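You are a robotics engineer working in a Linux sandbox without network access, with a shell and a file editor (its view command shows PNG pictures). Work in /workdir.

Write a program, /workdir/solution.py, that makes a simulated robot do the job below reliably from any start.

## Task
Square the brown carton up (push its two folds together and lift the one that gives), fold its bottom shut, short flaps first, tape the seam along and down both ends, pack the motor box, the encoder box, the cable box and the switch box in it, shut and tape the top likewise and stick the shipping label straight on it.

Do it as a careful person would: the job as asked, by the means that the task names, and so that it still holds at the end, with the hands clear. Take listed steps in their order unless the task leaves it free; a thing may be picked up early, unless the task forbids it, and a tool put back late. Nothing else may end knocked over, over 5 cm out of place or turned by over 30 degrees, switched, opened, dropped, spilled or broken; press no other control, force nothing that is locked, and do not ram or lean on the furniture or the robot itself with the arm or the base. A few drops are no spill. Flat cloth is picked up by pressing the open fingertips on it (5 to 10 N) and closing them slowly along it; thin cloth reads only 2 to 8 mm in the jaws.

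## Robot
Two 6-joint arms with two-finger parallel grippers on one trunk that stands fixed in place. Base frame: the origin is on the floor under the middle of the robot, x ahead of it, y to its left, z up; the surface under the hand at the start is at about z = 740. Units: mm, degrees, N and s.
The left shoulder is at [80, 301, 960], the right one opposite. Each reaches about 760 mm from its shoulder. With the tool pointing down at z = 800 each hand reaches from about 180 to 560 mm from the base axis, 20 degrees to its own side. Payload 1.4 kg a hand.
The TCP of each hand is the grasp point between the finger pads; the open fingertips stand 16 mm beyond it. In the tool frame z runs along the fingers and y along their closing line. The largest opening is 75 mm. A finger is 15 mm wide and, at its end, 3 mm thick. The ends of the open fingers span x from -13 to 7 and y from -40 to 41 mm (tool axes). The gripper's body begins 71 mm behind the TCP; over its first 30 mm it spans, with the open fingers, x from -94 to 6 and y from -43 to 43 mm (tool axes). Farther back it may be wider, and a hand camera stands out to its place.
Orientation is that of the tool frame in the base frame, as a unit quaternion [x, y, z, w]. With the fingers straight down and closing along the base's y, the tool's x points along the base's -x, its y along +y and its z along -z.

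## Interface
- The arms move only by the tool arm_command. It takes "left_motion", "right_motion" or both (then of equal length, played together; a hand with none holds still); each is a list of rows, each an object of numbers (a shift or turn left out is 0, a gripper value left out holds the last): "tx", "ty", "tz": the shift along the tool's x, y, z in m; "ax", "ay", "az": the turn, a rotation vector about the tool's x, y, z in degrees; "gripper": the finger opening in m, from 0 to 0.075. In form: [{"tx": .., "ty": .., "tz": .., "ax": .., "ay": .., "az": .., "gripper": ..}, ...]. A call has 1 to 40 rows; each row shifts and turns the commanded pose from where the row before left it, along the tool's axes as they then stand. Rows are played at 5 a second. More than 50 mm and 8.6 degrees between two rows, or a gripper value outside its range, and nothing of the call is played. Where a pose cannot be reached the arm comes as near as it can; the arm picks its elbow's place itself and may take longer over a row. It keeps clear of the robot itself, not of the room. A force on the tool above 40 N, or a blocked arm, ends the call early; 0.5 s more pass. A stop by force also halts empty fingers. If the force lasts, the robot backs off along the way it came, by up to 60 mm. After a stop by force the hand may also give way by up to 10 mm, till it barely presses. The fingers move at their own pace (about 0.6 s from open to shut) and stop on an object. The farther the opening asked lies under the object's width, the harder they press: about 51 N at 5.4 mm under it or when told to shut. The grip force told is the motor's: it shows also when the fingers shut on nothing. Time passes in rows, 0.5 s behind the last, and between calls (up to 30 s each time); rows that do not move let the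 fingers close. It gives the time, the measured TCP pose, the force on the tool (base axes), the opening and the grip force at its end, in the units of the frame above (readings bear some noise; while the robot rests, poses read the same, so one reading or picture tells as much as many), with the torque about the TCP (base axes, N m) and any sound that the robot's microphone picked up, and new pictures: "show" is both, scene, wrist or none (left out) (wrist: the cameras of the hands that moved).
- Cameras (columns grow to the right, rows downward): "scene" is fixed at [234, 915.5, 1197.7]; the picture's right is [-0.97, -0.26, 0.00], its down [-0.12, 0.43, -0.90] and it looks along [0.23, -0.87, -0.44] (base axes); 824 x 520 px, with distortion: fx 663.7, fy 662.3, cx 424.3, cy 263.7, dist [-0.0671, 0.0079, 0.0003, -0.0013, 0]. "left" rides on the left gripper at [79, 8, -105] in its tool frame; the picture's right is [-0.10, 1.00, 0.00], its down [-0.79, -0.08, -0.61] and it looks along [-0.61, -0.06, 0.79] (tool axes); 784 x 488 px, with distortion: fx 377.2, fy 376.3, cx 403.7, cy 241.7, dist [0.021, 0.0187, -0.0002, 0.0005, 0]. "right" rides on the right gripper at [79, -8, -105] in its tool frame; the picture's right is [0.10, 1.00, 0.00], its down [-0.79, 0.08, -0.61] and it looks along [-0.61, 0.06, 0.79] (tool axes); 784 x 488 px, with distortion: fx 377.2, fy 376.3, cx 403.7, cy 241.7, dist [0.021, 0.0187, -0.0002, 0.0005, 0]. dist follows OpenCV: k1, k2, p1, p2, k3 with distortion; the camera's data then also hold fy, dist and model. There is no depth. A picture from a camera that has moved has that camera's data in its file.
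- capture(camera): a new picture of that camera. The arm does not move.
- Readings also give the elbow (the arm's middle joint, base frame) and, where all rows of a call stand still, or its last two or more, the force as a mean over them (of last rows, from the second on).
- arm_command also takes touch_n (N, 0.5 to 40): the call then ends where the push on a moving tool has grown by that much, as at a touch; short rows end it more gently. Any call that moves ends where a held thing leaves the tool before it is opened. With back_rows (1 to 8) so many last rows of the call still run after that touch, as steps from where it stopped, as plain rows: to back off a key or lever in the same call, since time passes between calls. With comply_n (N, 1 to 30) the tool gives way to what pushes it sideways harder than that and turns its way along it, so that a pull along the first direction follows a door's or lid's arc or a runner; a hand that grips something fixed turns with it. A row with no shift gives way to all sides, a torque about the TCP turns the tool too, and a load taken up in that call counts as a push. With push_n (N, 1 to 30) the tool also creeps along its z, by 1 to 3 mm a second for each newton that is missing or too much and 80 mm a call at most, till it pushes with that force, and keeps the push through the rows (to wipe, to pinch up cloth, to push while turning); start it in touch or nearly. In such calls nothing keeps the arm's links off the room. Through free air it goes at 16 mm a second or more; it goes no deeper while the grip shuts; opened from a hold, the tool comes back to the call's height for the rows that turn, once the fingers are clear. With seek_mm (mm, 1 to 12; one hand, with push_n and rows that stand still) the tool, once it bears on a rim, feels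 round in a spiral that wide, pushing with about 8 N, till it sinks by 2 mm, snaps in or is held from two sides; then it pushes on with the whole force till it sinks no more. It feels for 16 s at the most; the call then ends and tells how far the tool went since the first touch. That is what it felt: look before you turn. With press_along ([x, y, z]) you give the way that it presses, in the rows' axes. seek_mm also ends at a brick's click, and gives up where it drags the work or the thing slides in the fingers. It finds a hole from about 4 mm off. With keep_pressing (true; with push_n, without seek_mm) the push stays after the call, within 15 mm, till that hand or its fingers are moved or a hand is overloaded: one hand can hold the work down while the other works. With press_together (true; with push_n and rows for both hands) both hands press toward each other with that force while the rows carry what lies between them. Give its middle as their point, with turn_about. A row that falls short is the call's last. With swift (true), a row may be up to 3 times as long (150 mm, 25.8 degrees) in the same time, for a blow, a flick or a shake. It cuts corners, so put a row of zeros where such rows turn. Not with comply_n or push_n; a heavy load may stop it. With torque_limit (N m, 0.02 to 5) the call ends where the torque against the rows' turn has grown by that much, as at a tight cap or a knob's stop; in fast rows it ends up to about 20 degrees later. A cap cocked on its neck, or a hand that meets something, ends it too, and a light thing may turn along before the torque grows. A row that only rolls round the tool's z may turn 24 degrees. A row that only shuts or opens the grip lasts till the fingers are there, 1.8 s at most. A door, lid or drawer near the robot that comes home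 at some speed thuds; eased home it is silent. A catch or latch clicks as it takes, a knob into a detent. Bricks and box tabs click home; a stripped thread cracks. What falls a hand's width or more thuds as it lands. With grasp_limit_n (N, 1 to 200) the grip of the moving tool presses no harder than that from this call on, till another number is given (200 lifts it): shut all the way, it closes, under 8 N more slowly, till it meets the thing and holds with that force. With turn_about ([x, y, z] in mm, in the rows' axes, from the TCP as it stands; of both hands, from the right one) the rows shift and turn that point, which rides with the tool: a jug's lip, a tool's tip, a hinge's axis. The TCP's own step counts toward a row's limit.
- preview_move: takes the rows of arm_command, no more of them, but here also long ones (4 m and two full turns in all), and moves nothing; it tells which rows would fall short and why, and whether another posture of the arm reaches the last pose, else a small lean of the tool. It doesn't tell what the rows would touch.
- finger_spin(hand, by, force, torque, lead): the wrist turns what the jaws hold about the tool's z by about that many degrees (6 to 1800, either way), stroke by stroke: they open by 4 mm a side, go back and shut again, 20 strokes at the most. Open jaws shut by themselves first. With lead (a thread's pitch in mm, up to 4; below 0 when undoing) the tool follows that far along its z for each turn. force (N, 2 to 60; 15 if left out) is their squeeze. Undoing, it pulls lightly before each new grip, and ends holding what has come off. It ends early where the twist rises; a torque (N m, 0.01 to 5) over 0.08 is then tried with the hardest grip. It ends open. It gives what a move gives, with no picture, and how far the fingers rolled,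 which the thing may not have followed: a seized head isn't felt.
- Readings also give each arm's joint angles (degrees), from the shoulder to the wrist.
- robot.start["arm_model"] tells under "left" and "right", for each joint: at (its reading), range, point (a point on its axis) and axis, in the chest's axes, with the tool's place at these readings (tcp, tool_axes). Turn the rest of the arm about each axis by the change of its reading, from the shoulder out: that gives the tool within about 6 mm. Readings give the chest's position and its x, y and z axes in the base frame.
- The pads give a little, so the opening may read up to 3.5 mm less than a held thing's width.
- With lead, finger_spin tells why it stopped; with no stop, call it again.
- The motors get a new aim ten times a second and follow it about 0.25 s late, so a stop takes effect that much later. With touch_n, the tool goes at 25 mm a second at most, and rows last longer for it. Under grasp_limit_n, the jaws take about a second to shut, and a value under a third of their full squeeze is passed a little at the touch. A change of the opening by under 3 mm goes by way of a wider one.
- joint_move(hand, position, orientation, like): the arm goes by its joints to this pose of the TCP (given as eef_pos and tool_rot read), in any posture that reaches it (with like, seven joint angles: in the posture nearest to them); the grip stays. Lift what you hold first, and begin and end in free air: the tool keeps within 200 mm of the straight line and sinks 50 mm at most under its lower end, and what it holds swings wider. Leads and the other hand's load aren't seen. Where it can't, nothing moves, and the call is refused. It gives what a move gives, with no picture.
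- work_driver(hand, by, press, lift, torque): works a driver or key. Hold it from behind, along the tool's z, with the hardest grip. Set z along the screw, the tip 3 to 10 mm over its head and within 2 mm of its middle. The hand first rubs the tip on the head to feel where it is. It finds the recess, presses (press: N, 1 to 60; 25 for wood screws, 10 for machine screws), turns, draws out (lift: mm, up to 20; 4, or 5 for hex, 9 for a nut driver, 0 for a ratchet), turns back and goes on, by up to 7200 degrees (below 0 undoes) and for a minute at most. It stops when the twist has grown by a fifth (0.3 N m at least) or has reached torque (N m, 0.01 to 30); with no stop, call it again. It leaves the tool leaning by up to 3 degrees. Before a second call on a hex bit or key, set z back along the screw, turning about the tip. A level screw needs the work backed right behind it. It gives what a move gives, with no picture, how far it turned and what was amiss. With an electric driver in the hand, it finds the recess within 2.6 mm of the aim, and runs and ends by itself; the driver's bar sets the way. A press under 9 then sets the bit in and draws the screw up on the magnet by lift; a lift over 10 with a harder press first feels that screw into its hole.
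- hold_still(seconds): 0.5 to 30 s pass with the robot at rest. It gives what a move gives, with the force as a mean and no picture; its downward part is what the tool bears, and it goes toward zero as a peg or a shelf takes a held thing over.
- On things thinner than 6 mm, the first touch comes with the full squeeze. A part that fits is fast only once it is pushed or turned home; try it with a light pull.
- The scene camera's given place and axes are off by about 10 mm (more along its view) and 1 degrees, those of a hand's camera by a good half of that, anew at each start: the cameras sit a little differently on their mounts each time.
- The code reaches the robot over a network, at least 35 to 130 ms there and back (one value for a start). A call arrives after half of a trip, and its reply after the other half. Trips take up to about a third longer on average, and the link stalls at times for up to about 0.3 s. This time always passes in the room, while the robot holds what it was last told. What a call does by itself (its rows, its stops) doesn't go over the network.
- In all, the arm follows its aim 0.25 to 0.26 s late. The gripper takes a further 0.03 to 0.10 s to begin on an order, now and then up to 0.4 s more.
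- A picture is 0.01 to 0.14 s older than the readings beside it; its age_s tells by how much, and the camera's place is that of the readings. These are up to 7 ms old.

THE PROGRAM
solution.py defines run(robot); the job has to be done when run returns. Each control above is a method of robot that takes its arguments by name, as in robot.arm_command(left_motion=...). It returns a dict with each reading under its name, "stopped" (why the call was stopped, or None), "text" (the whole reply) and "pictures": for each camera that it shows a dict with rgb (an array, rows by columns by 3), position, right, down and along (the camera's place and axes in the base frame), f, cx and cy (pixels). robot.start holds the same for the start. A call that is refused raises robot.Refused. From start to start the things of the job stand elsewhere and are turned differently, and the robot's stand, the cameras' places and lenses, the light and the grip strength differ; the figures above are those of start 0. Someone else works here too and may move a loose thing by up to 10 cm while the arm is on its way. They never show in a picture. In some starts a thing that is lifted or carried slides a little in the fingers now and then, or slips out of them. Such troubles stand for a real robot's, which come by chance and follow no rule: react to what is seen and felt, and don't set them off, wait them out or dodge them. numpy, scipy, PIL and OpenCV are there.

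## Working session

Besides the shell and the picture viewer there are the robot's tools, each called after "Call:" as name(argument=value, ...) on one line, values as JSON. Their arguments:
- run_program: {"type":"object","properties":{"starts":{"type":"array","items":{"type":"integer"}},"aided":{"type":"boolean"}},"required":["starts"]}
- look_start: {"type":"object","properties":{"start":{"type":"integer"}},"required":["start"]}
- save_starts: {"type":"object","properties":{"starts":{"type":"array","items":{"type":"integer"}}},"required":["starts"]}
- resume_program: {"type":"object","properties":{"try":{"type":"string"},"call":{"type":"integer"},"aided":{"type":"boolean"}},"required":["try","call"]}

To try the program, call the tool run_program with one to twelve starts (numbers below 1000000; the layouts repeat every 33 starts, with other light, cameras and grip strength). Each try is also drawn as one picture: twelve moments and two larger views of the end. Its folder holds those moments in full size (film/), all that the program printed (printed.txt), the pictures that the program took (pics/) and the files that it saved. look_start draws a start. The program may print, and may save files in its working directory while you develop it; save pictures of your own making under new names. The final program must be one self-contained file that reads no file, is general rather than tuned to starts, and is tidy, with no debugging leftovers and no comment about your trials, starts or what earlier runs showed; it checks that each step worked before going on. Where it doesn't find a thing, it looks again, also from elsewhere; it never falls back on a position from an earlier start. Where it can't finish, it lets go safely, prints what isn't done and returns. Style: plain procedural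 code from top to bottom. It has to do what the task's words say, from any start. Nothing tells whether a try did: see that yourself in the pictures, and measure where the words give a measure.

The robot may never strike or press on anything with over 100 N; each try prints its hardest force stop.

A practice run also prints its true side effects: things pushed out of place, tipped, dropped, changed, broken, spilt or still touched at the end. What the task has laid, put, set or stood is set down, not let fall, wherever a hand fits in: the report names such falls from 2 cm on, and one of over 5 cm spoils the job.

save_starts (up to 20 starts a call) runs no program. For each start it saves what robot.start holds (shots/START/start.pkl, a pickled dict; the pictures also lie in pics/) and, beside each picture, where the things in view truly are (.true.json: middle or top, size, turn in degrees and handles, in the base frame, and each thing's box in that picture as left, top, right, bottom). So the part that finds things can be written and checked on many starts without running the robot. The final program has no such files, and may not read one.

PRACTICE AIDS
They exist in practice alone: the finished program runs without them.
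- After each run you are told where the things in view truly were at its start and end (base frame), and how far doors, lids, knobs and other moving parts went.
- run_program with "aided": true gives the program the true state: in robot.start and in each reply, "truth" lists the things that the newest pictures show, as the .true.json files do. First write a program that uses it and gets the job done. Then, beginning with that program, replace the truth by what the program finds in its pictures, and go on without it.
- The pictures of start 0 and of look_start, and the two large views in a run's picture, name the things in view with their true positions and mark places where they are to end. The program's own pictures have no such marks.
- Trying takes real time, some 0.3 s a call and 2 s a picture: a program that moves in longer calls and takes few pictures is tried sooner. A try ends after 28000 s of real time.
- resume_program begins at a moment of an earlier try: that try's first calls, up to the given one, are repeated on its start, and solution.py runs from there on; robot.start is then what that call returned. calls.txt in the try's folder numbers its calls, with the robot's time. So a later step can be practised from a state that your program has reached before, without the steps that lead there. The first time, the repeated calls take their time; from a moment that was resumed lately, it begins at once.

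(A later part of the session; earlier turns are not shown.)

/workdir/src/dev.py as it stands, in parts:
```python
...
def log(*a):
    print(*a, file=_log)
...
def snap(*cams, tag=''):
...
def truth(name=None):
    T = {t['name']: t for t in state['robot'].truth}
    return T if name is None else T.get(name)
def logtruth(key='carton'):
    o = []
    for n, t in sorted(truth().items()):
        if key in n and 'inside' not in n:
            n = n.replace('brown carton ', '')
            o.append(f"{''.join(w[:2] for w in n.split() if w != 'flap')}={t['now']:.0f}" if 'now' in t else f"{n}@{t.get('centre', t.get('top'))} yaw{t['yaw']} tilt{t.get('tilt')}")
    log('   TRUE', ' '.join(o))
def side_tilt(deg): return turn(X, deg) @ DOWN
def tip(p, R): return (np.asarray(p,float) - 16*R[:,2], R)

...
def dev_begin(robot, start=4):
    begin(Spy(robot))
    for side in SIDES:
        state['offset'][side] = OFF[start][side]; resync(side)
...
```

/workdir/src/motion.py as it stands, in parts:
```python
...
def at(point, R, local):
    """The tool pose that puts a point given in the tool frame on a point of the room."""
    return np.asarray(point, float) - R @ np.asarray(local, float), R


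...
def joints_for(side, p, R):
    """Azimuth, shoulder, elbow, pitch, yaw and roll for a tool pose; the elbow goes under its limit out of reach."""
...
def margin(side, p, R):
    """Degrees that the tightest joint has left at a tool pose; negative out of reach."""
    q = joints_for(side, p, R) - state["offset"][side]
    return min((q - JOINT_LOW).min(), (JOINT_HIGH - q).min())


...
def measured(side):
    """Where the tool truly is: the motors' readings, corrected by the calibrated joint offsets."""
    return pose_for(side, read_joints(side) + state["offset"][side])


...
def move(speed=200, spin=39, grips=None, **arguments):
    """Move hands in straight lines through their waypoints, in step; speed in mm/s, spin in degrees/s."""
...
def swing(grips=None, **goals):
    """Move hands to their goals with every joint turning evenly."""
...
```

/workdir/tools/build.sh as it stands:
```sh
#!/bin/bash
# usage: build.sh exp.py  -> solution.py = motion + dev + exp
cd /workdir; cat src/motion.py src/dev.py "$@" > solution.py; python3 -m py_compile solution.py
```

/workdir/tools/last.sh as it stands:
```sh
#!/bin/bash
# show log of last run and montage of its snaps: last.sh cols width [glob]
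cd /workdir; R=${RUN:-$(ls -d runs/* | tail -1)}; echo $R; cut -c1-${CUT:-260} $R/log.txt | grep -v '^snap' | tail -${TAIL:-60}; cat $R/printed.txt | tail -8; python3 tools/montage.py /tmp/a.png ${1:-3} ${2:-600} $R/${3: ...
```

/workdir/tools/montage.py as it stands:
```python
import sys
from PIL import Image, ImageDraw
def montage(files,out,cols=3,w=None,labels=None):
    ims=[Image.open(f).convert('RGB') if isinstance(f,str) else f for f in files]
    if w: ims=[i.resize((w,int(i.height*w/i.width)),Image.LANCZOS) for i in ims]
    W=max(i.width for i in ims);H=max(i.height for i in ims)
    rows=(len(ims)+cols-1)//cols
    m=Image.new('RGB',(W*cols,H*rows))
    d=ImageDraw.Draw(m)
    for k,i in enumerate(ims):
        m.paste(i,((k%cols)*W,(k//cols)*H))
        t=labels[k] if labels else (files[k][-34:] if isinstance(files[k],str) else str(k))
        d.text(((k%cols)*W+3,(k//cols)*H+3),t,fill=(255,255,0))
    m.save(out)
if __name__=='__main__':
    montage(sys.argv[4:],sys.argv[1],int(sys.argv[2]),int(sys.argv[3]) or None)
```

Call:
resume_program(try="009_start4", call=19, aided=true)

```text
start 4: the program ran to its end; ended at 47 s after 14 calls; force stops 0; side effects: none; picture: runs/012_start4/film.png
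truly, at the start (base frame, mm): brown carton middle [430.0, 105.0, 742.0], turned -90.0 degrees; motor box middle [492.0, 329.0, 760.0], turned -51.0 degrees; brown carton inside top [385.0, 105.0, 828.0], turned -90.0 degrees; encoder box middle [512.0, 459.0, 757.0], turned -89.0 degrees; cable box middle [634.0, 184.0, 754.0], turned -118.0 degrees; switch box middle [625.0, 440.0, 755.0], turned 146.0 degrees; shipping label middle [625.0, -335.0, 815.0], turned -90.0 degrees; tennis ball middle [360.0, 500.0, 777.0], turned -90.0 degrees; brown carton back bottom flap middle [336.0, -65.0, 752.0], turned to 0.0 degrees (shut 90.0, open 0.0); brown carton right bottom flap middle [340.0, -100.0, 745.0], turned to -0.0 degrees (shut 90.0, open 0.0); white dish middle [360.0, 500.0, 751.0], turned -90.0 degrees; brown carton back wall middle [430.0, -65.0, 752.0], turned to 178.0 degrees (shut 90.0, open 0.0); brown carton front bottom flap middle [336.0, 105.0, 742.0], turned to 0.0 degrees (shut 90.0, open 0.0); brown carton right wall middle [430.0, -100.0, 745.0], turned to 2.0 degrees (shut 90.0, open 0.0); blue shorts middle [26.0, 643.0, 766.0], its own corners (two of the hem, then the upper outer ends) [[76.0, 628.0, 741.0], [-6.0, 598.0, 741.0], [-17.0, 655.0, 761.0], [-9.0, 674.0, 741.0]], the middle of its top edge [-56.0, 623.0, 759.0], 28% lying open; brown carton left bottom flap middle [340.0, 140.0, 749.0], turned to 0.0 degrees (shut 90.0, open 0.0)
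truly, at the end (base frame, mm): brown carton middle [462.0, 252.0, 742.0], turned -105.0 degrees; motor box middle [525.0, 391.0, 760.0], turned -15.0 degrees; brown carton inside top [419.0, 263.0, 828.0], turned -105.0 degrees; encoder box middle [513.0, 466.0, 757.0], turned -95.0 degrees; cable box middle [635.0, 184.0, 754.0], turned -117.0 degrees; switch box middle [625.0, 440.0, 755.0], turned 146.0 degrees; shipping label middle [625.0, -335.0, 815.0], turned -90.0 degrees; brown carton left bottom flap middle [390.0, 329.0, 800.0], turned to -0.0 degrees (shut 90.0, open 0.0); tennis ball middle [360.0, 500.0, 777.0], turned -90.0 degrees; white dish middle [360.0, 500.0, 751.0], turned -90.0 degrees; brown carton left wall middle [477.0, 305.0, 800.0], turned to 39.8 degrees (shut 90.0, open 0.0); brown carton front bottom flap middle [372.0, 276.0, 742.0], turned to 0.9 degrees (shut 90.0, open 0.0); brown carton right top flap middle [500.0, 48.0, 797.0], turned to -0.0 degrees (shut 90.0, open 0.0); brown carton right wall middle [413.0, 72.0, 797.0], turned to 39.8 degrees (shut 90.0, open 0.0); brown carton back top flap middle [518.0, 101.0, 854.0], turned to -0.0 degrees (shut 90.0, open 0.0); brown carton back wall middle [428.0, 126.0, 854.0], turned to 140.2 degrees (shut 90.0, open 0.0)
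truly, parts that move: brown carton back bottom flap turns from 90 (shut) to 0 (open) degrees: 0 at the start, 0 to 0 on the way, 0 at the end; brown carton right bottom flap turns from 90 (shut) to 0 (open) degrees: -0 at the start, -0 to -0 on the way, -0 at the end; brown carton back wall turns from 90 (shut) to 0 (open) degrees: 178 at the start, 71.4 to 178 on the way, 140.2 at the end; brown carton front bottom flap turns from 90 (shut) to 0 (open) degrees: 0 at the start, 0 to 0.9 on the way, 0.9 at the end; brown carton right wall turns from 90 (shut) to 0 (open) degrees: 2 at the start, 2 to 108.6 on the way, 39.8 at the end; brown carton left bottom flap turns from 90 (shut) to 0 (open) degrees: 0 at the start, 0 to 0 on the way, -0 at the end; brown carton left wall turns from 90 (shut) to 0 (open) degrees: 103.3 at the start, 39.8 to 108.6 on the way, 39.8 at the end; brown carton left top flap turns from 90 (shut) to 0 (open) degrees: 0 at the start, 0 to 0.5 on the way, 0.5 at the end
```

```bash
cd /workdir; tools/last.sh 3 550
```

```text
runs/012_start4
NO STATE FOUND 20.7 [441.4, 250.2, 758.0] [413.6, 53.7, 908.5]
#1 t=22.0 rt=2  R[434.   66.1 911.3] e[ 5.  14.8  9. ] F[-6.8 -5.2 -0.5] w75.1 
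#2 t=24.5 rt=5  L[351.5 411.9 944.7] e[ 1.5 -8.1 -5.3] F[4.  1.3 0.1] w0.0 
   TRUE brown carton@[436.0, 131.0, 742.0] yaw-89.0 tilt0 babo=0 bato=-0 bawa=78 frbo=1 lebo=0 lewa=102 ribo=-0 rito=-0 riwa=102
#4 t=26.0 rt=10  R[441.8 124.  927.6] e[12.8 17.3 45.5] F[0.5 0.3 0. ] w75.1 
   TRUE brown carton@[459.0, 215.0, 749.0] yaw-98.0 tilt4 babo=0 bato=-0 bawa=89 lebo=0 lewa=91 ribo=-0 rito=-0 riwa=91
#6 t=27.2 rt=14  R[447.  161.5 964.9] e[ 18.   19.5 109.8] F[2.9 1.1 0.3] w75.1 
   TRUE brown carton@[462.0, 251.0, 742.0] yaw-106.0 tilt0 babo=0 bato=-0 bawa=89 lebo=0 lewa=91 ribo=-0 rito=-0 riwa=91
#8 t=28.5 rt=17  R[446.3 192.1 979.1] e[ 17.3  23.1 159.3] F[-3.1 -2.6 -3. ] w75.1 
   TRUE brown carton@[462.0, 252.0, 742.0] yaw-105.0 tilt0 babo=0 bato=-0 bawa=140 lebo=-0 lewa=40 ribo=-0 riwa=40
#10 t=34.1 rt=26  R[433.2   4.2 966.2] e[ 4.2 12.  -6. ] F[-2.5 -0.7 -1.5] w75.1 
   TRUE brown carton@[462.0, 252.0, 742.0] yaw-105.0 tilt0 babo=0 bato=-0 bawa=140 lebo=-0 ribo=-0 rito=-0 riwa=40
#12 t=36.6 rt=29  R[433.9 -97.5 981.8] e[  4.9  10.2 -10.5] F[2.8 0.6 0.1] w75.1 
#13 t=47.1 rt=36 {'seconds': 10} L[350.9 413.6 945.2] e[ 0.9 -6.4 -4.8] F[1.3 0.1 0.7] w0.0 R[433.9 -97.5 981.8] e[  4.9  10.2 -10.5] F[ 0.9  0.3 -0.2] w75.1 
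   TRUE brown carton@[462.0, 252.0, 742.0] yaw-105.0 tilt0 bato=-0 bawa=140 frbo=1 lebo=-0 lewa=40 rito=-0 riwa=40
```

View /tmp/a.png

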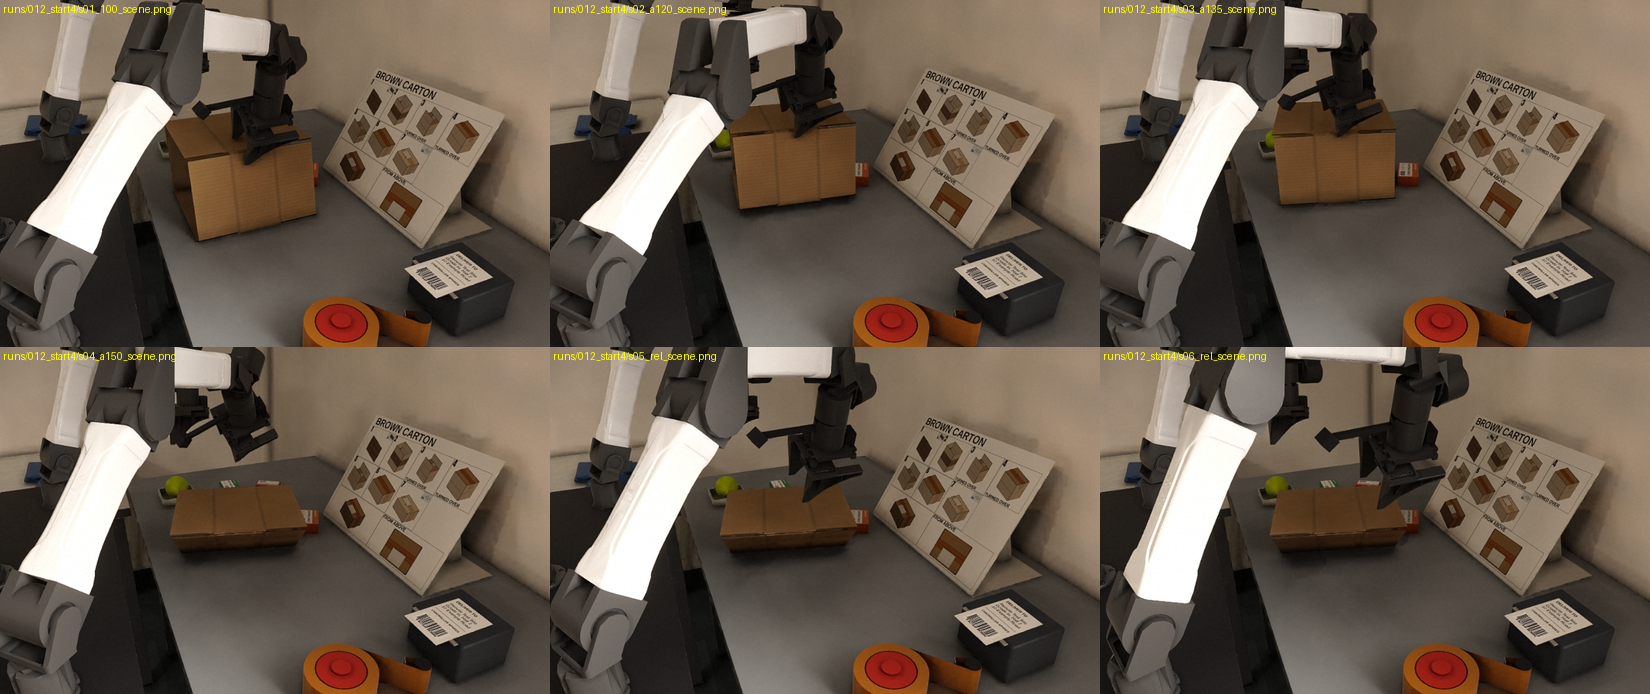

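```bash
cd /workdir; python3 - <<'E'
s=open('src/dev.py').read()
s=s.replace("={t['now']:.0f}","={t['now']:.1f}")
s+='''
_play = play
def play(paths, grips=None, **options):
    for side, path in paths.items():
        m = [margin(side, *pose) for pose in path]
        if min(m) < 3:
            k = int(np.argmin(m)); log('   LOW MARGIN', side, round(min(m), 1), path[k][0], joints_for(side, *path[k]))
    return _play(paths, grips, **options)
def carton_log(keys=('wall',)):
    o = []
    for n, t in sorted(truth().items()):
        if n == 'brown carton': o.append(f"c{t.get('centre')} yaw{t['yaw']} tilt{t.get('tilt')}")
        elif 'now' in t and any(k in n for k in keys) and 'back wall' not in n: o.append(f"{''.join(w[:2] for w in n.split()[2:] if w != 'flap')}={t['now']:.1f}")
    log('   TRUE', ' '.join(o))
'''
open('src/dev.py','w').write(s)
E
cat > exp/e7.py <<'E'
def run(robot):
    dev_begin(robot)
    RL, RR = side_tilt(-14), side_tilt(14)
    x = 430
    swing(left=tip((x,240,830),RL), right=tip((x,-200,830),RR), grips={'left':0,'right':0})
    move(left=tip((x,238,750),RL), right=tip((x,-200,750),RR))
    move(left=tip((x,238,737),RL), right=tip((x,-200,737),RR), speed=30)
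    for s in (10,20,30,40,50,60,70):
        move(left=tip((x,229-s*.8,739),RL), right=tip((x,-189+s*1.2,741+s*0.1),RR), speed=40)
        snap('scene',tag=f's{s}'); carton_log()
        if (truth('brown carton left wall') or truth('brown carton right wall') or {'now':2})['now']>10: break
E
tools/build.sh exp/e7.py
```

```text
(no output)
```

Call:
run_program(starts=[4], aided=true)

```text
start 4: the program ran to its end; ended at 13 s after 17 calls; force stops 0; side effects: spares carton back is still touched; spares carton left is still touched; picture: runs/013_start4/film.png
truly, at the start (base frame, mm): brown carton middle [430.0, 105.0, 742.0], turned -90.0 degrees; motor box middle [492.0, 329.0, 760.0], turned -51.0 degrees; brown carton inside top [385.0, 105.0, 828.0], turned -90.0 degrees; encoder box middle [512.0, 459.0, 757.0], turned -89.0 degrees; cable box middle [634.0, 184.0, 754.0], turned -118.0 degrees; switch box middle [625.0, 440.0, 755.0], turned 146.0 degrees; shipping label middle [625.0, -335.0, 815.0], turned -90.0 degrees; tennis ball middle [360.0, 500.0, 777.0], turned -90.0 degrees; brown carton back bottom flap middle [336.0, -65.0, 752.0], turned to 0.0 degrees (shut 90.0, open 0.0); brown carton right bottom flap middle [340.0, -100.0, 745.0], turned to -0.0 degrees (shut 90.0, open 0.0); white dish middle [360.0, 500.0, 751.0], turned -90.0 degrees; brown carton back wall middle [430.0, -65.0, 752.0], turned to 178.0 degrees (shut 90.0, open 0.0); brown carton front bottom flap middle [336.0, 105.0, 742.0], turned to 0.0 degrees (shut 90.0, open 0.0); brown carton right wall middle [430.0, -100.0, 745.0], turned to 2.0 degrees (shut 90.0, open 0.0); blue shorts middle [26.0, 643.0, 766.0], its own corners (two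 of the hem, then the upper outer ends) [[76.0, 628.0, 741.0], [-6.0, 598.0, 741.0], [-17.0, 655.0, 761.0], [-9.0, 674.0, 741.0]], the middle of its top edge [-56.0, 623.0, 759.0], 28% lying open; brown carton left bottom flap middle [340.0, 140.0, 749.0], turned to 0.0 degrees (shut 90.0, open 0.0)
truly, at the end (base frame, mm): brown carton middle [431.0, 108.0, 742.0], turned -91.0 degrees; motor box middle [492.0, 329.0, 760.0], turned -51.0 degrees; brown carton inside top [386.0, 108.0, 828.0], turned -91.0 degrees; encoder box middle [512.0, 459.0, 757.0], turned -89.0 degrees; cable box middle [634.0, 184.0, 754.0], turned -118.0 degrees; switch box middle [625.0, 440.0, 755.0], turned 146.0 degrees; shipping label middle [625.0, -335.0, 815.0], turned -90.0 degrees; brown carton left wall middle [431.0, 143.0, 749.0], turned to 2.0 degrees (shut 90.0, open 0.0); brown carton right wall middle [429.0, -97.0, 745.0], turned to 2.0 degrees (shut 90.0, open 0.0); brown carton right bottom flap middle [339.0, -96.0, 745.0], turned to -0.0 degrees (shut 90.0, open 0.0); brown carton back wall middle [429.0, -62.0, 752.0], turned to 178.0 degrees (shut 90.0, open 0.0); brown carton left bottom flap middle [341.0, 144.0, 749.0], turned to 0.0 degrees (shut 90.0, open 0.0); brown carton left top flap middle [521.0, 142.0, 749.0], turned to 0.0 degrees (shut 90.0, open 0.0); brown carton right top flap middle [519.0, -98.0, 745.0], turned to -0.0 degrees (shut 90.0, open 0.0); brown carton back bottom flap middle [335.0, -61.0, 752.0], turned to 0.0 degrees (shut 90.0, open 0.0); brown carton front bottom flap middle [337.0, 109.0, 742.0], turned to 0.0 degrees (shut 90.0, open 0.0)
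truly, parts that move: brown carton back bottom flap turns from 90 (shut) to 0 (open) degrees: 0 at the start, 0 to 0 on the way, 0 at the end; brown carton right bottom flap turns from 90 (shut) to 0 (open) degrees: -0 at the start, -0 to -0 on the way, -0 at the end; brown carton back wall turns from 90 (shut) to 0 (open) degrees: 178 at the start, 178 to 178 on the way, 178 at the end; brown carton front bottom flap turns from 90 (shut) to 0 (open) degrees: 0 at the start, 0 to 0 on the way, 0 at the end; brown carton right wall turns from 90 (shut) to 0 (open) degrees: 2 at the start, 2 to 2 on the way, 2 at the end; brown carton left bottom flap turns from 90 (shut) to 0 (open) degrees: 0 at the start, 0 to 0 on the way, 0 at the end; brown carton left wall turns from 90 (shut) to 0 (open) degrees: 2 at the start, 2 to 2 on the way, 2 at the end; brown carton left top flap turns from 90 (shut) to 0 (open) degrees: 0 at the start, 0 to 0 on the way, 0 at the end
```

```bash
cd /workdir; tools/last.sh 3 550
```

```text
runs/013_start4
#1 t=2.6 rt=2  L[429.5 244.8 847.6] e[-0.5  1.   2.1] F[2.4 0.2 0. ] w0.0 R[ 430.3 -203.   849.5] e[0.3 0.8 4. ] F[1.  0.3 0.9] w0.0 
#2 t=3.8 rt=3  L[429.8 243.1 768.7] e[-0.2  1.2  3.2] F[0.  0.1 1.1] w0.0 R[ 430.5 -203.1  767.7] e[0.5 0.8 2.2] F[1.2 0.1 0.8] w0.0 
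#3 t=4.9 rt=5  L[430.6 242.2 756.1] e[0.6 0.4 3.5] F[-3.1  0.3  0.7] w0.0 R[ 430.2 -203.8  755. ] e[0.2 0.1 2.5] F[-1.1 -0.6 -0.6] w0.0 
#4 t=6.1 rt=7  L[428.6 229.8 756.3] e[-1.4  4.9  1.7] F[-0.2  1.1  0.9] w0.0 R[ 429.7 -186.2  758.2] e[-0.3 -5.3  0.6] F[-2.5 -1.9  0.3] w0.0 
   TRUE c[430.0, 106.0, 742.0] yaw-90.0 tilt0 lewa=2.0 riwa=2.0
#6 t=7.1 rt=11  L[428.1 229.3 756. ] e[-1.9 12.5  1.4] F[-0.3  3.4  2.1] w0.0 R[ 430.2 -185.   757.4] e[  0.2 -16.1  -1.1] F[ 1.8 -3.3  0.1] w0.0 
   TRUE c[430.0, 106.0, 742.0] yaw-90.0 tilt0 lewa=2.0 riwa=2.0
#8 t=8.2 rt=15  L[428.8 228.7 756.7] e[-1.2 19.8  2.2] F[1.5 3.8 1. ] w0.0 R[ 429.5 -183.5  757.4] e[ -0.5 -26.6  -2.2] F[-1.6 -5.8  0.2] w0.0 
   TRUE c[430.0, 106.0, 742.0] yaw-90.0 tilt0 lewa=2.0 riwa=2.0
#10 t=9.2 rt=18  L[428.6 228.  756. ] e[-1.4 27.1  1.5] F[-1.5  6.8  3.3] w0.0 R[ 429.7 -182.8  757.5] e[ -0.3 -37.9  -3. ] F[ -3.2 -10.    0.2] w0.0 
   TRUE c[430.0, 106.0, 742.0] yaw-90.0 tilt0 lewa=2.0 riwa=2.0
#12 t=10.4 rt=22  L[428.3 227.2 756.1] e[-1.7 34.3  1.5] F[-3.5  9.6  5. ] w0.0 R[ 429.4 -181.1  758.2] e[ -0.6 -48.3  -3.4] F[ 3.5 -9.4  0.7] w0.0 
   TRUE c[430.0, 106.0, 742.0] yaw-90.0 tilt0 lewa=2.0 riwa=2.0
#14 t=11.4 rt=25  L[429.9 227.7 757. ] e[-0.1 42.8  2.5] F[-0.8  9.8  3.8] w0.0 R[ 427.9 -179.3  757.9] e[ -2.1 -58.4  -4.6] F[ -1.8 -13.    2.3] w0.0 
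   TRUE c[430.0, 108.0, 742.0] yaw-90.0 tilt0 lewa=2.0 riwa=2.0
#16 t=12.4 rt=29  L[429.9 226.7 756.5] e[-0.1 49.8  2. ] F[-2.3 12.4  3. ] w0.0 R[ 428.  -177.6  758.5] e[ -2.  -68.7  -5. ] F[  4.3 -14.    3.4] w0.0 
   TRUE c[431.0, 108.0, 742.0] yaw-91.0 tilt0 lewa=2.0 riwa=2.0
```

```bash
cd /workdir; cat > exp/e7.py <<'E'
def run(robot):
    dev_begin(robot)
    RL, RR = side_tilt(-42), side_tilt(20)
    x = 430; FT=(-3,-37.5,16)
    swing(left=tip((x,236,830),RL), right=at((x,-200,830),RR,FT), grips={'left':0,'right':75})
    move(left=tip((x,236,750),RL), right=at((x,-200,750),RR,FT))
    move(left=tip((x,236,735),RL), right=at((x,-200,737),RR,FT), speed=30)
    for s in (10,20,30,40,50,60,70,80):
        move(left=tip((x,229-s*.7,735),RL), right=at((x,-189+s*1.2,739+s*0.15),RR,FT), speed=40)
        snap('scene',tag=f's{s}'); carton_log()
        if (truth('brown carton left wall') or truth('brown carton right wall') or {'now':2})['now']>10: break
    snap('left','right')
E
tools/build.sh exp/e7.py
```

```text
(no output)
```

Call:
run_program(starts=[4], aided=true)

```text
start 4: the program ran to its end; ended at 14 s after 21 calls; force stops 0; side effects: spares carton right is still touched; spares carton back is still touched; spares carton left is still touched; picture: runs/014_start4/film.png
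truly, at the start (base frame, mm): brown carton middle [430.0, 105.0, 742.0], turned -90.0 degrees; motor box middle [492.0, 329.0, 760.0], turned -51.0 degrees; brown carton inside top [385.0, 105.0, 828.0], turned -90.0 degrees; encoder box middle [512.0, 459.0, 757.0], turned -89.0 degrees; cable box middle [634.0, 184.0, 754.0], turned -118.0 degrees; switch box middle [625.0, 440.0, 755.0], turned 146.0 degrees; shipping label middle [625.0, -335.0, 815.0], turned -90.0 degrees; tennis ball middle [360.0, 500.0, 777.0], turned -90.0 degrees; brown carton back bottom flap middle [336.0, -65.0, 752.0], turned to 0.0 degrees (shut 90.0, open 0.0); brown carton right bottom flap middle [340.0, -100.0, 745.0], turned to -0.0 degrees (shut 90.0, open 0.0); white dish middle [360.0, 500.0, 751.0], turned -90.0 degrees; brown carton back wall middle [430.0, -65.0, 752.0], turned to 178.0 degrees (shut 90.0, open 0.0); brown carton front bottom flap middle [336.0, 105.0, 742.0], turned to 0.0 degrees (shut 90.0, open 0.0); brown carton right wall middle [430.0, -100.0, 745.0], turned to 2.0 degrees (shut 90.0, open 0.0); blue shorts middle [26.0, 643.0, 766.0], its own corners (two of the hem, then the upper outer ends) [[76.0, 628.0, 741.0], [-6.0, 598.0, 741.0], [-17.0, 655.0, 761.0], [-9.0, 674.0, 741.0]], the middle of its top edge [-56.0, 623.0, 759.0], 28% lying open; brown carton left bottom flap middle [340.0, 140.0, 749.0], turned to 0.0 degrees (shut 90.0, open 0.0)
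truly, at the end (base frame, mm): brown carton middle [431.0, 146.0, 742.0], turned -92.0 degrees; motor box middle [495.0, 323.0, 760.0], turned -50.0 degrees; brown carton inside top [387.0, 147.0, 829.0], turned -92.0 degrees; encoder box middle [512.0, 459.0, 757.0], turned -89.0 degrees; cable box middle [634.0, 184.0, 754.0], turned -118.0 degrees; switch box middle [625.0, 440.0, 755.0], turned 146.0 degrees; shipping label middle [625.0, -335.0, 815.0], turned -90.0 degrees; brown carton left wall middle [432.0, 181.0, 749.0], turned to 2.0 degrees (shut 90.0, open 0.0); brown carton right wall middle [425.0, -59.0, 745.0], turned to 2.0 degrees (shut 90.0, open 0.0); brown carton back wall middle [426.0, -24.0, 752.0], turned to 178.0 degrees (shut 90.0, open 0.0); brown carton left top flap middle [522.0, 178.0, 749.0], turned to 0.0 degrees (shut 90.0, open 0.0); brown carton left bottom flap middle [342.0, 184.0, 749.0], turned to 0.0 degrees (shut 90.0, open 0.0); brown carton right bottom flap middle [335.0, -56.0, 745.0], turned to -0.0 degrees (shut 90.0, open 0.0); brown carton front bottom flap middle [337.0, 149.0, 742.0], turned to 0.0 degrees (shut 90.0, open 0.0); brown carton right top flap middle [515.0, -62.0, 745.0], turned to -0.0 degrees (shut 90.0, open 0.0); brown carton back bottom flap middle [332.0, -21.0, 752.0], turned to 0.0 degrees (shut 90.0, open 0.0)
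truly, parts that move: brown carton back bottom flap turns from 90 (shut) to 0 (open) degrees: 0 at the start, 0 to 0 on the way, 0 at the end; brown carton right bottom flap turns from 90 (shut) to 0 (open) degrees: -0 at the start, -0 to -0 on the way, -0 at the end; brown carton back wall turns from 90 (shut) to 0 (open) degrees: 178 at the start, 178 to 178 on the way, 178 at the end; brown carton front bottom flap turns from 90 (shut) to 0 (open) degrees: 0 at the start, 0 to 0 on the way, 0 at the end; brown carton right wall turns from 90 (shut) to 0 (open) degrees: 2 at the start, 2 to 2 on the way, 2 at the end; brown carton left bottom flap turns from 90 (shut) to 0 (open) degrees: 0 at the start, 0 to 0 on the way, 0 at the end; brown carton left wall turns from 90 (shut) to 0 (open) degrees: 2 at the start, 2 to 2 on the way, 2 at the end; brown carton right top flap turns from 90 (shut) to 0 (open) degrees: -0 at the start, -0 to -0 on the way, -0 at the end
```

```bash
cd /workdir; tools/last.sh 3 550
```

```text
runs/014_start4
#1 t=2.8 rt=4  L[428.8 249.  843.4] e[-1.2  2.3  1.5] F[1.9 0.8 0.4] w0.0 R[ 426.7 -169.   860.9] e[-0.3  1.2  3. ] F[ 0.1 -0.1  0.5] w75.1 
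#2 t=3.9 rt=5  L[428.9 248.9 763.1] e[-1.1  2.2  1.2] F[0.2 0.  0.7] w0.0 R[ 427.  -169.   780.1] e[-0.   1.3  2.2] F[-3.4 -0.5  0.9] w75.1 
#3 t=5.0 rt=7  L[429.5 248.1 757.8] e[-0.5  1.4 10.9] F[-3.5  0.3  4.8] w0.0 R[ 427.3 -169.7  768. ] e[0.3 0.6 3.2] F[0.3 0.4 1. ] w75.1 
#4 t=6.2 rt=11  L[435.6 239.  757.7] e[ 5.6  6.3 10.8] F[0.2 2.9 3.9] w0.0 R[ 427.3 -149.9  769.9] e[ 0.3 -2.7  1.5] F[-1.2 -0.1  0.8] w75.1 
   TRUE c[430.0, 107.0, 742.0] yaw-90.0 tilt0 lewa=2.0 riwa=2.0
#6 t=7.3 rt=15  L[436.2 235.9 757.2] e[ 6.2 10.2 10.3] F[-2.8  4.5  5.8] w0.0 R[ 426.3 -145.7  769.7] e[ -0.7 -10.4  -0.2] F[ 3.8 -1.8  0.3] w75.1 
   TRUE c[430.0, 109.0, 742.0] yaw-90.0 tilt0 lewa=2.0 riwa=2.0
#8 t=8.4 rt=19  L[435.8 224.9 758.3] e[ 5.8  6.2 11.4] F[-0.7  1.7  5. ] w0.0 R[ 425.9 -143.4  768. ] e[ -1.1 -20.1  -3.4] F[-1.5 -3.6  0.1] w75.1 
   TRUE c[430.0, 111.0, 742.0] yaw-90.0 tilt0 lewa=2.0 riwa=2.0
#10 t=9.4 rt=23  L[435.5 218.  758.3] e[ 5.5  6.3 11.4] F[0.8 3.  4.1] w0.0 R[ 424.8 -139.8  767.4] e[ -2.2 -28.5  -5.5] F[-3.  -6.4  0.1] w75.1 
   TRUE c[430.0, 113.0, 742.0] yaw-90.0 tilt0 lewa=2.0 riwa=2.0
#12 t=10.4 rt=27  L[435.1 211.4 758.5] e[ 5.1  6.7 11.7] F[1.1 4.2 5. ] w0.0 R[ 424.2 -134.1  766.9] e[ -2.8 -34.9  -7.5] F[-2.2 -5.9  0.2] w75.1 
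   TRUE c[430.0, 118.0, 742.0] yaw-91.0 tilt0 lewa=2.0 riwa=2.0
#14 t=11.5 rt=31  L[435.2 202.6 759.3] e[ 5.2  4.9 12.4] F[1.7 2.7 4.6] w0.0 R[ 423.1 -124.2  766.9] e[ -3.9 -37.   -9. ] F[-0.2 -5.4 -0.8] w75.1 
   TRUE c[430.0, 127.0, 742.0] yaw-91.0 tilt0 lewa=2.0 riwa=2.0
#16 t=12.5 rt=35  L[435.7 196.9 759.4] e[ 5.7  6.2 12.5] F[-2.3  4.4  4.5] w0.0 R[ 421.5 -118.8  767.1] e[ -5.5 -43.5 -10.2] F[-1.  -7.1 -0.3] w75.1 
   TRUE c[430.0, 132.0, 742.0] yaw-91.0 tilt0 lewa=2.0 riwa=2.0
#18 t=13.5 rt=38  L[436.6 189.7 760.2] e[ 6.6  6.  13.3] F[-2.5  3.4  6.4] w0.0 R[ 420.7 -105.   767.1] e[ -6.3 -41.8 -11.8] F[-2.7 -7.1 -1.5] w75.1 
   TRUE c[431.0, 146.0, 742.0] yaw-92.0 tilt0 lewa=2.0 riwa=2.0
```

```bash
cd /workdir; python3 -c "import mujoco" 2>&1; cat > exp/e7.py <<'E'
def run(robot):
    dev_begin(robot)
    RL, RR = side_tilt(-30), side_tilt(20)
    x = 420; FT=(-3,-37.5,16)
    swing(left=tip((x,234,830),RL), right=at((x,-200,830),RR,FT), grips={'left':0,'right':75})
    move(left=tip((x,234,750),RL), right=at((x,-200,750),RR,FT))
    move(left=tip((x,234,733),RL), right=at((x,-200,737),RR,FT), speed=30)
    move(left=tip((x,218,734),RL), right=at((x,-172,739),RR,FT), speed=30)
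    for s in (25,40,50,60,70,80,90):
        move(left=tip((x,229-s*.8,734),RL), right=at((x,-189+s*1.1,765),RR,FT), speed=40)
        snap('scene',tag=f's{s}'); carton_log()
        if (truth('brown carton left wall') or truth('brown carton right wall') or {'now':2})['now']>10: break
    snap('left','right')
E
tools/build.sh exp/e7.py
```

```text
(no output)
```

Call:
run_program(starts=[4], aided=true)

```text
start 4: the program ran to its end; ended at 15 s after 20 calls; force stops 0; side effects: spares carton is still touched; spares carton right is still touched; spares carton back is still touched; picture: runs/015_start4/film.png
truly, at the start (base frame, mm): brown carton middle [430.0, 105.0, 742.0], turned -90.0 degrees; motor box middle [492.0, 329.0, 760.0], turned -51.0 degrees; brown carton inside top [385.0, 105.0, 828.0], turned -90.0 degrees; encoder box middle [512.0, 459.0, 757.0], turned -89.0 degrees; cable box middle [634.0, 184.0, 754.0], turned -118.0 degrees; switch box middle [625.0, 440.0, 755.0], turned 146.0 degrees; shipping label middle [625.0, -335.0, 815.0], turned -90.0 degrees; tennis ball middle [360.0, 500.0, 777.0], turned -90.0 degrees; brown carton back bottom flap middle [336.0, -65.0, 752.0], turned to 0.0 degrees (shut 90.0, open 0.0); brown carton right bottom flap middle [340.0, -100.0, 745.0], turned to -0.0 degrees (shut 90.0, open 0.0); white dish middle [360.0, 500.0, 751.0], turned -90.0 degrees; brown carton back wall middle [430.0, -65.0, 752.0], turned to 178.0 degrees (shut 90.0, open 0.0); brown carton front bottom flap middle [336.0, 105.0, 742.0], turned to 0.0 degrees (shut 90.0, open 0.0); brown carton right wall middle [430.0, -100.0, 745.0], turned to 2.0 degrees (shut 90.0, open 0.0); blue shorts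 middle [26.0, 643.0, 766.0], its own corners (two of the hem, then the upper outer ends) [[76.0, 628.0, 741.0], [-6.0, 598.0, 741.0], [-17.0, 655.0, 761.0], [-9.0, 674.0, 741.0]], the middle of its top edge [-56.0, 623.0, 759.0], 28% lying open; brown carton left bottom flap middle [340.0, 140.0, 749.0], turned to 0.0 degrees (shut 90.0, open 0.0)
truly, at the end (base frame, mm): brown carton middle [428.0, 106.0, 748.0], turned -91.0 degrees; motor box middle [492.0, 329.0, 760.0], turned -51.0 degrees; brown carton inside top [383.0, 112.0, 834.0], turned -91.0 degrees; encoder box middle [512.0, 459.0, 757.0], turned -89.0 degrees; cable box middle [634.0, 184.0, 754.0], turned -118.0 degrees; switch box middle [625.0, 440.0, 755.0], turned 146.0 degrees; shipping label middle [625.0, -335.0, 815.0], turned -90.0 degrees; brown carton right wall middle [423.0, -98.0, 761.0], turned to 2.0 degrees (shut 90.0, open 0.0); brown carton back wall middle [424.0, -63.0, 766.0], turned to 178.0 degrees (shut 90.0, open 0.0); brown carton right bottom flap middle [333.0, -96.0, 761.0], turned to -0.0 degrees (shut 90.0, open 0.0); brown carton left wall middle [429.0, 142.0, 753.0], turned to 2.0 degrees (shut 90.0, open 0.0); brown carton back bottom flap middle [330.0, -61.0, 766.0], turned to 0.0 degrees (shut 90.0, open 0.0); brown carton left bottom flap middle [339.0, 144.0, 753.0], turned to 0.0 degrees (shut 90.0, open 0.0); brown carton right top flap middle [513.0, -100.0, 761.0], turned to -0.0 degrees (shut 90.0, open 0.0); brown carton left top flap middle [519.0, 140.0, 753.0], turned to 0.0 degrees (shut 90.0, open 0.0); brown carton back top flap middle [518.0, -65.0, 766.0], turned to 0.0 degrees (shut 90.0, open 0.0)
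truly, parts that move: brown carton back bottom flap turns from 90 (shut) to 0 (open) degrees: 0 at the start, 0 to 0 on the way, 0 at the end; brown carton right bottom flap turns from 90 (shut) to 0 (open) degrees: -0 at the start, -0 to -0 on the way, -0 at the end; brown carton back wall turns from 90 (shut) to 0 (open) degrees: 178 at the start, 178 to 178 on the way, 178 at the end; brown carton front bottom flap turns from 90 (shut) to 0 (open) degrees: 0 at the start, 0 to 0 on the way, 0 at the end; brown carton right wall turns from 90 (shut) to 0 (open) degrees: 2 at the start, 2 to 2 on the way, 2 at the end; brown carton left bottom flap turns from 90 (shut) to 0 (open) degrees: 0 at the start, 0 to 0 on the way, 0 at the end; brown carton left wall turns from 90 (shut) to 0 (open) degrees: 2 at the start, 2 to 2 on the way, 2 at the end; brown carton left top flap turns from 90 (shut) to 0 (open) degrees: 0 at the start, 0 to 0 on the way, 0 at the end
```

```bash
cd /workdir; tools/last.sh 2 784 's*[lr]*t'
```

```text
runs/015_start4
#1 t=2.8 rt=4  L[419.6 244.3 845. ] e[-0.4  2.3  1.2] F[ 1.9 -0.2  0.1] w0.0 R[ 416.8 -168.7  858.8] e[-0.2  1.5  1. ] F[ 4.1  0.8 -0.3] w75.1 
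#2 t=3.8 rt=5  L[418.7 244.3 766. ] e[-1.3  2.3  2.1] F[-3.6 -0.4  1.6] w0.0 R[ 416.5 -168.3  780.5] e[-0.5  1.9  2.6] F[-1.8 -0.1  0.5] w75.1 
#3 t=4.9 rt=7  L[419.  242.1 751.8] e[-1.   0.1  4.9] F[1.  2.6 5. ] w0.0 R[ 418.3 -168.8  768.9] e[1.3 1.5 4.1] F[0.6 0.3 0.8] w75.1 
#4 t=6.5 rt=9  L[421.8 235.1 752.4] e[1.8 9.1 4.5] F[1.  4.  2.9] w0.0 R[ 416.1 -149.   765.8] e[-0.9 -6.8 -1.1] F[-4.3 -2.1  1.5] w75.1 
#5 t=7.8 rt=12  L[421.5 233.7 752.2] e[ 1.5 16.7  4.3] F[-0.1  6.9  5. ] w0.0 R[ 414.9 -146.9  785.8] e[ -2.1 -15.1  -7.1] F[ 0.9 -2.2 -0.1] w75.1 
   TRUE c[429.0, 107.0, 748.0] yaw-90.0 tilt3 lewa=2.0 riwa=2.0
#7 t=9.1 rt=16  L[421.4 232.4 752.7] e[ 1.4 27.4  4.8] F[-1.3  8.3  7.1] w0.0 R[ 414.9 -144.   786.5] e[ -2.1 -28.8  -6.4] F[-0.5 -6.3 -0.4] w75.1 
   TRUE c[429.0, 107.0, 748.0] yaw-90.0 tilt3 lewa=2.0 riwa=2.0
#9 t=10.1 rt=18  L[421.7 231.3 753.1] e[ 1.7 34.3  5.2] F[ 2.3 11.5  6.3] w0.0 R[ 414.3 -143.   783.2] e[ -2.7 -38.8  -9.6] F[-1.8 -9.8 -0.1] w75.1 
   TRUE c[429.0, 107.0, 748.0] yaw-91.0 tilt3 lewa=2.0 riwa=2.0
#11 t=11.1 rt=21  L[421.3 230.4 752.8] e[ 1.3 41.4  5. ] F[ 0.4 13.9  8.4] w0.0 R[ 413.4 -141.6  781.6] e[ -3.6 -48.3 -11.2] F[ -3.8 -11.1   0. ] w75.1 
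   TRUE c[429.0, 107.0, 747.0] yaw-91.0 tilt3 lewa=2.0 riwa=2.0
#13 t=12.2 rt=24  L[421.1 229.7 752.8] e[ 1.1 48.7  4.9] F[ 0.7 14.   9.6] w0.0 R[ 411.2 -140.7  777.6] e[ -5.8 -58.5 -15.3] F[ -3.3 -13.6  -1.5] w75.1 
   TRUE c[428.0, 107.0, 747.0] yaw-91.0 tilt2 lewa=2.0 riwa=2.0
#15 t=13.2 rt=27  L[421.1 228.5 752.7] e[ 1.1 55.5  4.9] F[-1.2 18.  10.7] w0.0 R[ 410.4 -139.8  777. ] e[ -6.6 -68.6 -15.8] F[ -0.6 -14.1   0.1] w75.1 
   TRUE c[428.0, 106.0, 747.0] yaw-91.0 tilt3 lewa=2.0 riwa=2.0
#17 t=14.3 rt=30  L[421.5 227.7 752.8] e[ 1.5 62.7  5. ] F[-2.4 18.4 12.6] w0.0 R[ 409.6 -138.6  778.8] e[ -7.4 -78.3 -14.1] F[ -3.  -18.9   1.7] w75.1 
   TRUE c[428.0, 106.0, 748.0] yaw-91.0 tilt3 lewa=2.0 riwa=2.0
```

View /tmp/a.png

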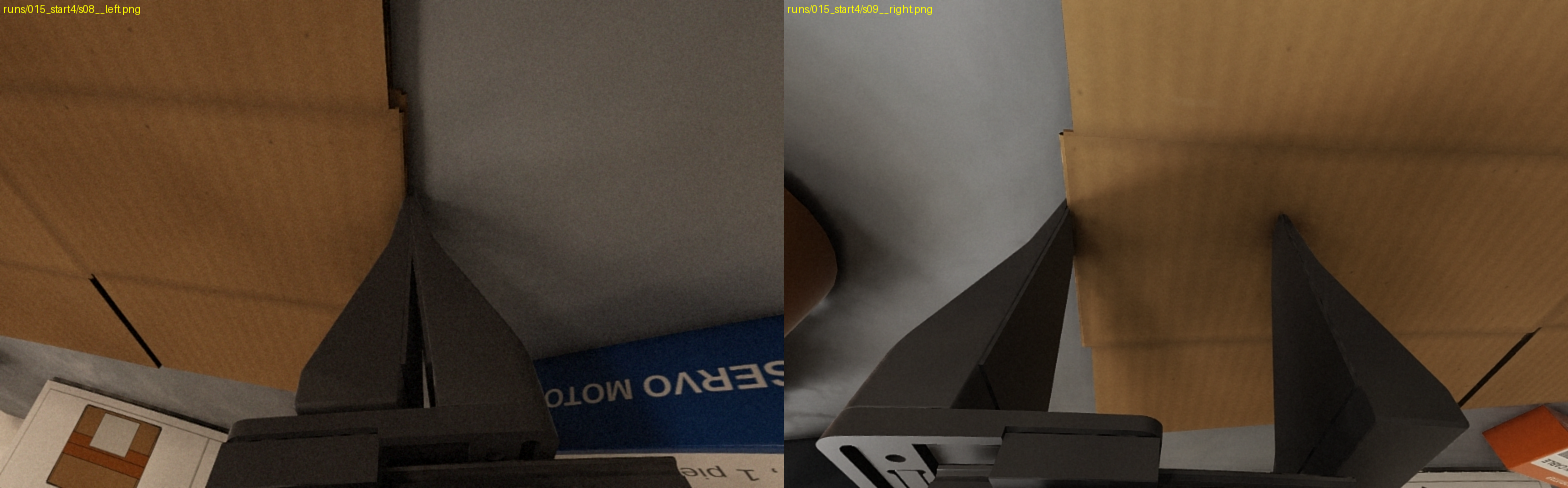

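```bash
cd /workdir; cat > exp/e7.py <<'E'
def run(robot):
    dev_begin(robot)
    RL, RR = side_tilt(-30), side_tilt(22)
    x = 420; FT=(-3,-37.5,13)
    swing(left=tip((x,234,830),RL), right=at((x,-200,830),RR,FT), grips={'left':0,'right':75})
    move(left=tip((x,234,750),RL), right=at((x,-196,750),RR,FT))
    move(left=tip((x,234,733),RL), right=at((x,-196,731),RR,FT), speed=30)
    z0 = measured('right')[0][2]
    z=750
    for i in range(3):
        move(right=at((x,-196,z),RR,FT), speed=30)
        z += z0+9.5-measured('right')[0][2]
    move(left=tip((x,218,734),RL), right=at((x,-172,z),RR,FT), speed=30)
    snap('right')
    for s in (25,35,45,55,65,75,85):
        move(left=tip((x,229-s*.8,734),RL), right=at((x,-189+s*1.1,770+s*.2),RR,FT), speed=40)
        snap('scene',tag=f's{s}'); carton_log()
        if (truth('brown carton left wall') or truth('brown carton right wall') or {'now':2})['now']>10: break
    snap('left','right')
E
tools/build.sh exp/e7.py
```

```text
(no output)
```

Call:
run_program(starts=[4], aided=true)

```text
start 4: the program ran to its end; ended at 18 s after 24 calls; force stops 0; side effects: spares carton is still touched; picture: runs/016_start4/film.png
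truly, at the start (base frame, mm): brown carton middle [430.0, 105.0, 742.0], turned -90.0 degrees; motor box middle [492.0, 329.0, 760.0], turned -51.0 degrees; brown carton inside top [385.0, 105.0, 828.0], turned -90.0 degrees; encoder box middle [512.0, 459.0, 757.0], turned -89.0 degrees; cable box middle [634.0, 184.0, 754.0], turned -118.0 degrees; switch box middle [625.0, 440.0, 755.0], turned 146.0 degrees; shipping label middle [625.0, -335.0, 815.0], turned -90.0 degrees; tennis ball middle [360.0, 500.0, 777.0], turned -90.0 degrees; brown carton back bottom flap middle [336.0, -65.0, 752.0], turned to 0.0 degrees (shut 90.0, open 0.0); brown carton right bottom flap middle [340.0, -100.0, 745.0], turned to -0.0 degrees (shut 90.0, open 0.0); white dish middle [360.0, 500.0, 751.0], turned -90.0 degrees; brown carton back wall middle [430.0, -65.0, 752.0], turned to 178.0 degrees (shut 90.0, open 0.0); brown carton front bottom flap middle [336.0, 105.0, 742.0], turned to 0.0 degrees (shut 90.0, open 0.0); brown carton right wall middle [430.0, -100.0, 745.0], turned to 2.0 degrees (shut 90.0, open 0.0); blue shorts middle [26.0, 643.0, 766.0], its own corners (two of the hem, then the upper outer ends) [[76.0, 628.0, 741.0], [-6.0, 598.0, 741.0], [-17.0, 655.0, 761.0], [-9.0, 674.0, 741.0]], the middle of its top edge [-56.0, 623.0, 759.0], 28% lying open; brown carton left bottom flap middle [340.0, 140.0, 749.0], turned to 0.0 degrees (shut 90.0, open 0.0)
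truly, at the end (base frame, mm): brown carton middle [430.0, 52.0, 742.0], turned -89.0 degrees; motor box middle [492.0, 329.0, 760.0], turned -51.0 degrees; brown carton inside top [385.0, 51.0, 828.0], turned -89.0 degrees; encoder box middle [512.0, 459.0, 757.0], turned -89.0 degrees; cable box middle [634.0, 184.0, 754.0], turned -118.0 degrees; switch box middle [625.0, 440.0, 755.0], turned 146.0 degrees; shipping label middle [625.0, -335.0, 815.0], turned -90.0 degrees; brown carton back wall middle [434.0, -118.0, 752.0], turned to 178.0 degrees (shut 90.0, open 0.0); brown carton left wall middle [429.0, 87.0, 749.0], turned to 2.0 degrees (shut 90.0, open 0.0); brown carton back bottom flap middle [340.0, -120.0, 752.0], turned to 0.0 degrees (shut 90.0, open 0.0); brown carton right wall middle [435.0, -153.0, 745.0], turned to 2.0 degrees (shut 90.0, open 0.0); brown carton left bottom flap middle [339.0, 85.0, 749.0], turned to 0.0 degrees (shut 90.0, open 0.0); brown carton left top flap middle [519.0, 89.0, 749.0], turned to 0.0 degrees (shut 90.0, open 0.0); brown carton right bottom flap middle [345.0, -155.0, 745.0], turned to -0.0 degrees (shut 90.0, open 0.0); brown carton back top flap middle [528.0, -116.0, 752.0], turned to 0.0 degrees (shut 90.0, open 0.0); brown carton front bottom flap middle [336.0, 50.0, 742.0], turned to 0.0 degrees (shut 90.0, open 0.0)
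truly, parts that move: brown carton back bottom flap turns from 90 (shut) to 0 (open) degrees: 0 at the start, 0 to 0 on the way, 0 at the end; brown carton right bottom flap turns from 90 (shut) to 0 (open) degrees: -0 at the start, -0 to -0 on the way, -0 at the end; brown carton back wall turns from 90 (shut) to 0 (open) degrees: 178 at the start, 178 to 178 on the way, 178 at the end; brown carton front bottom flap turns from 90 (shut) to 0 (open) degrees: 0 at the start, 0 to 0 on the way, 0 at the end; brown carton right wall turns from 90 (shut) to 0 (open) degrees: 2 at the start, 2 to 2 on the way, 2 at the end; brown carton left bottom flap turns from 90 (shut) to 0 (open) degrees: 0 at the start, 0 to 0 on the way, 0 at the end; brown carton left wall turns from 90 (shut) to 0 (open) degrees: 2 at the start, 2 to 2 on the way, 2 at the end; brown carton left top flap turns from 90 (shut) to 0 (open) degrees: 0 at the start, 0 to 0 on the way, 0 at the end
```

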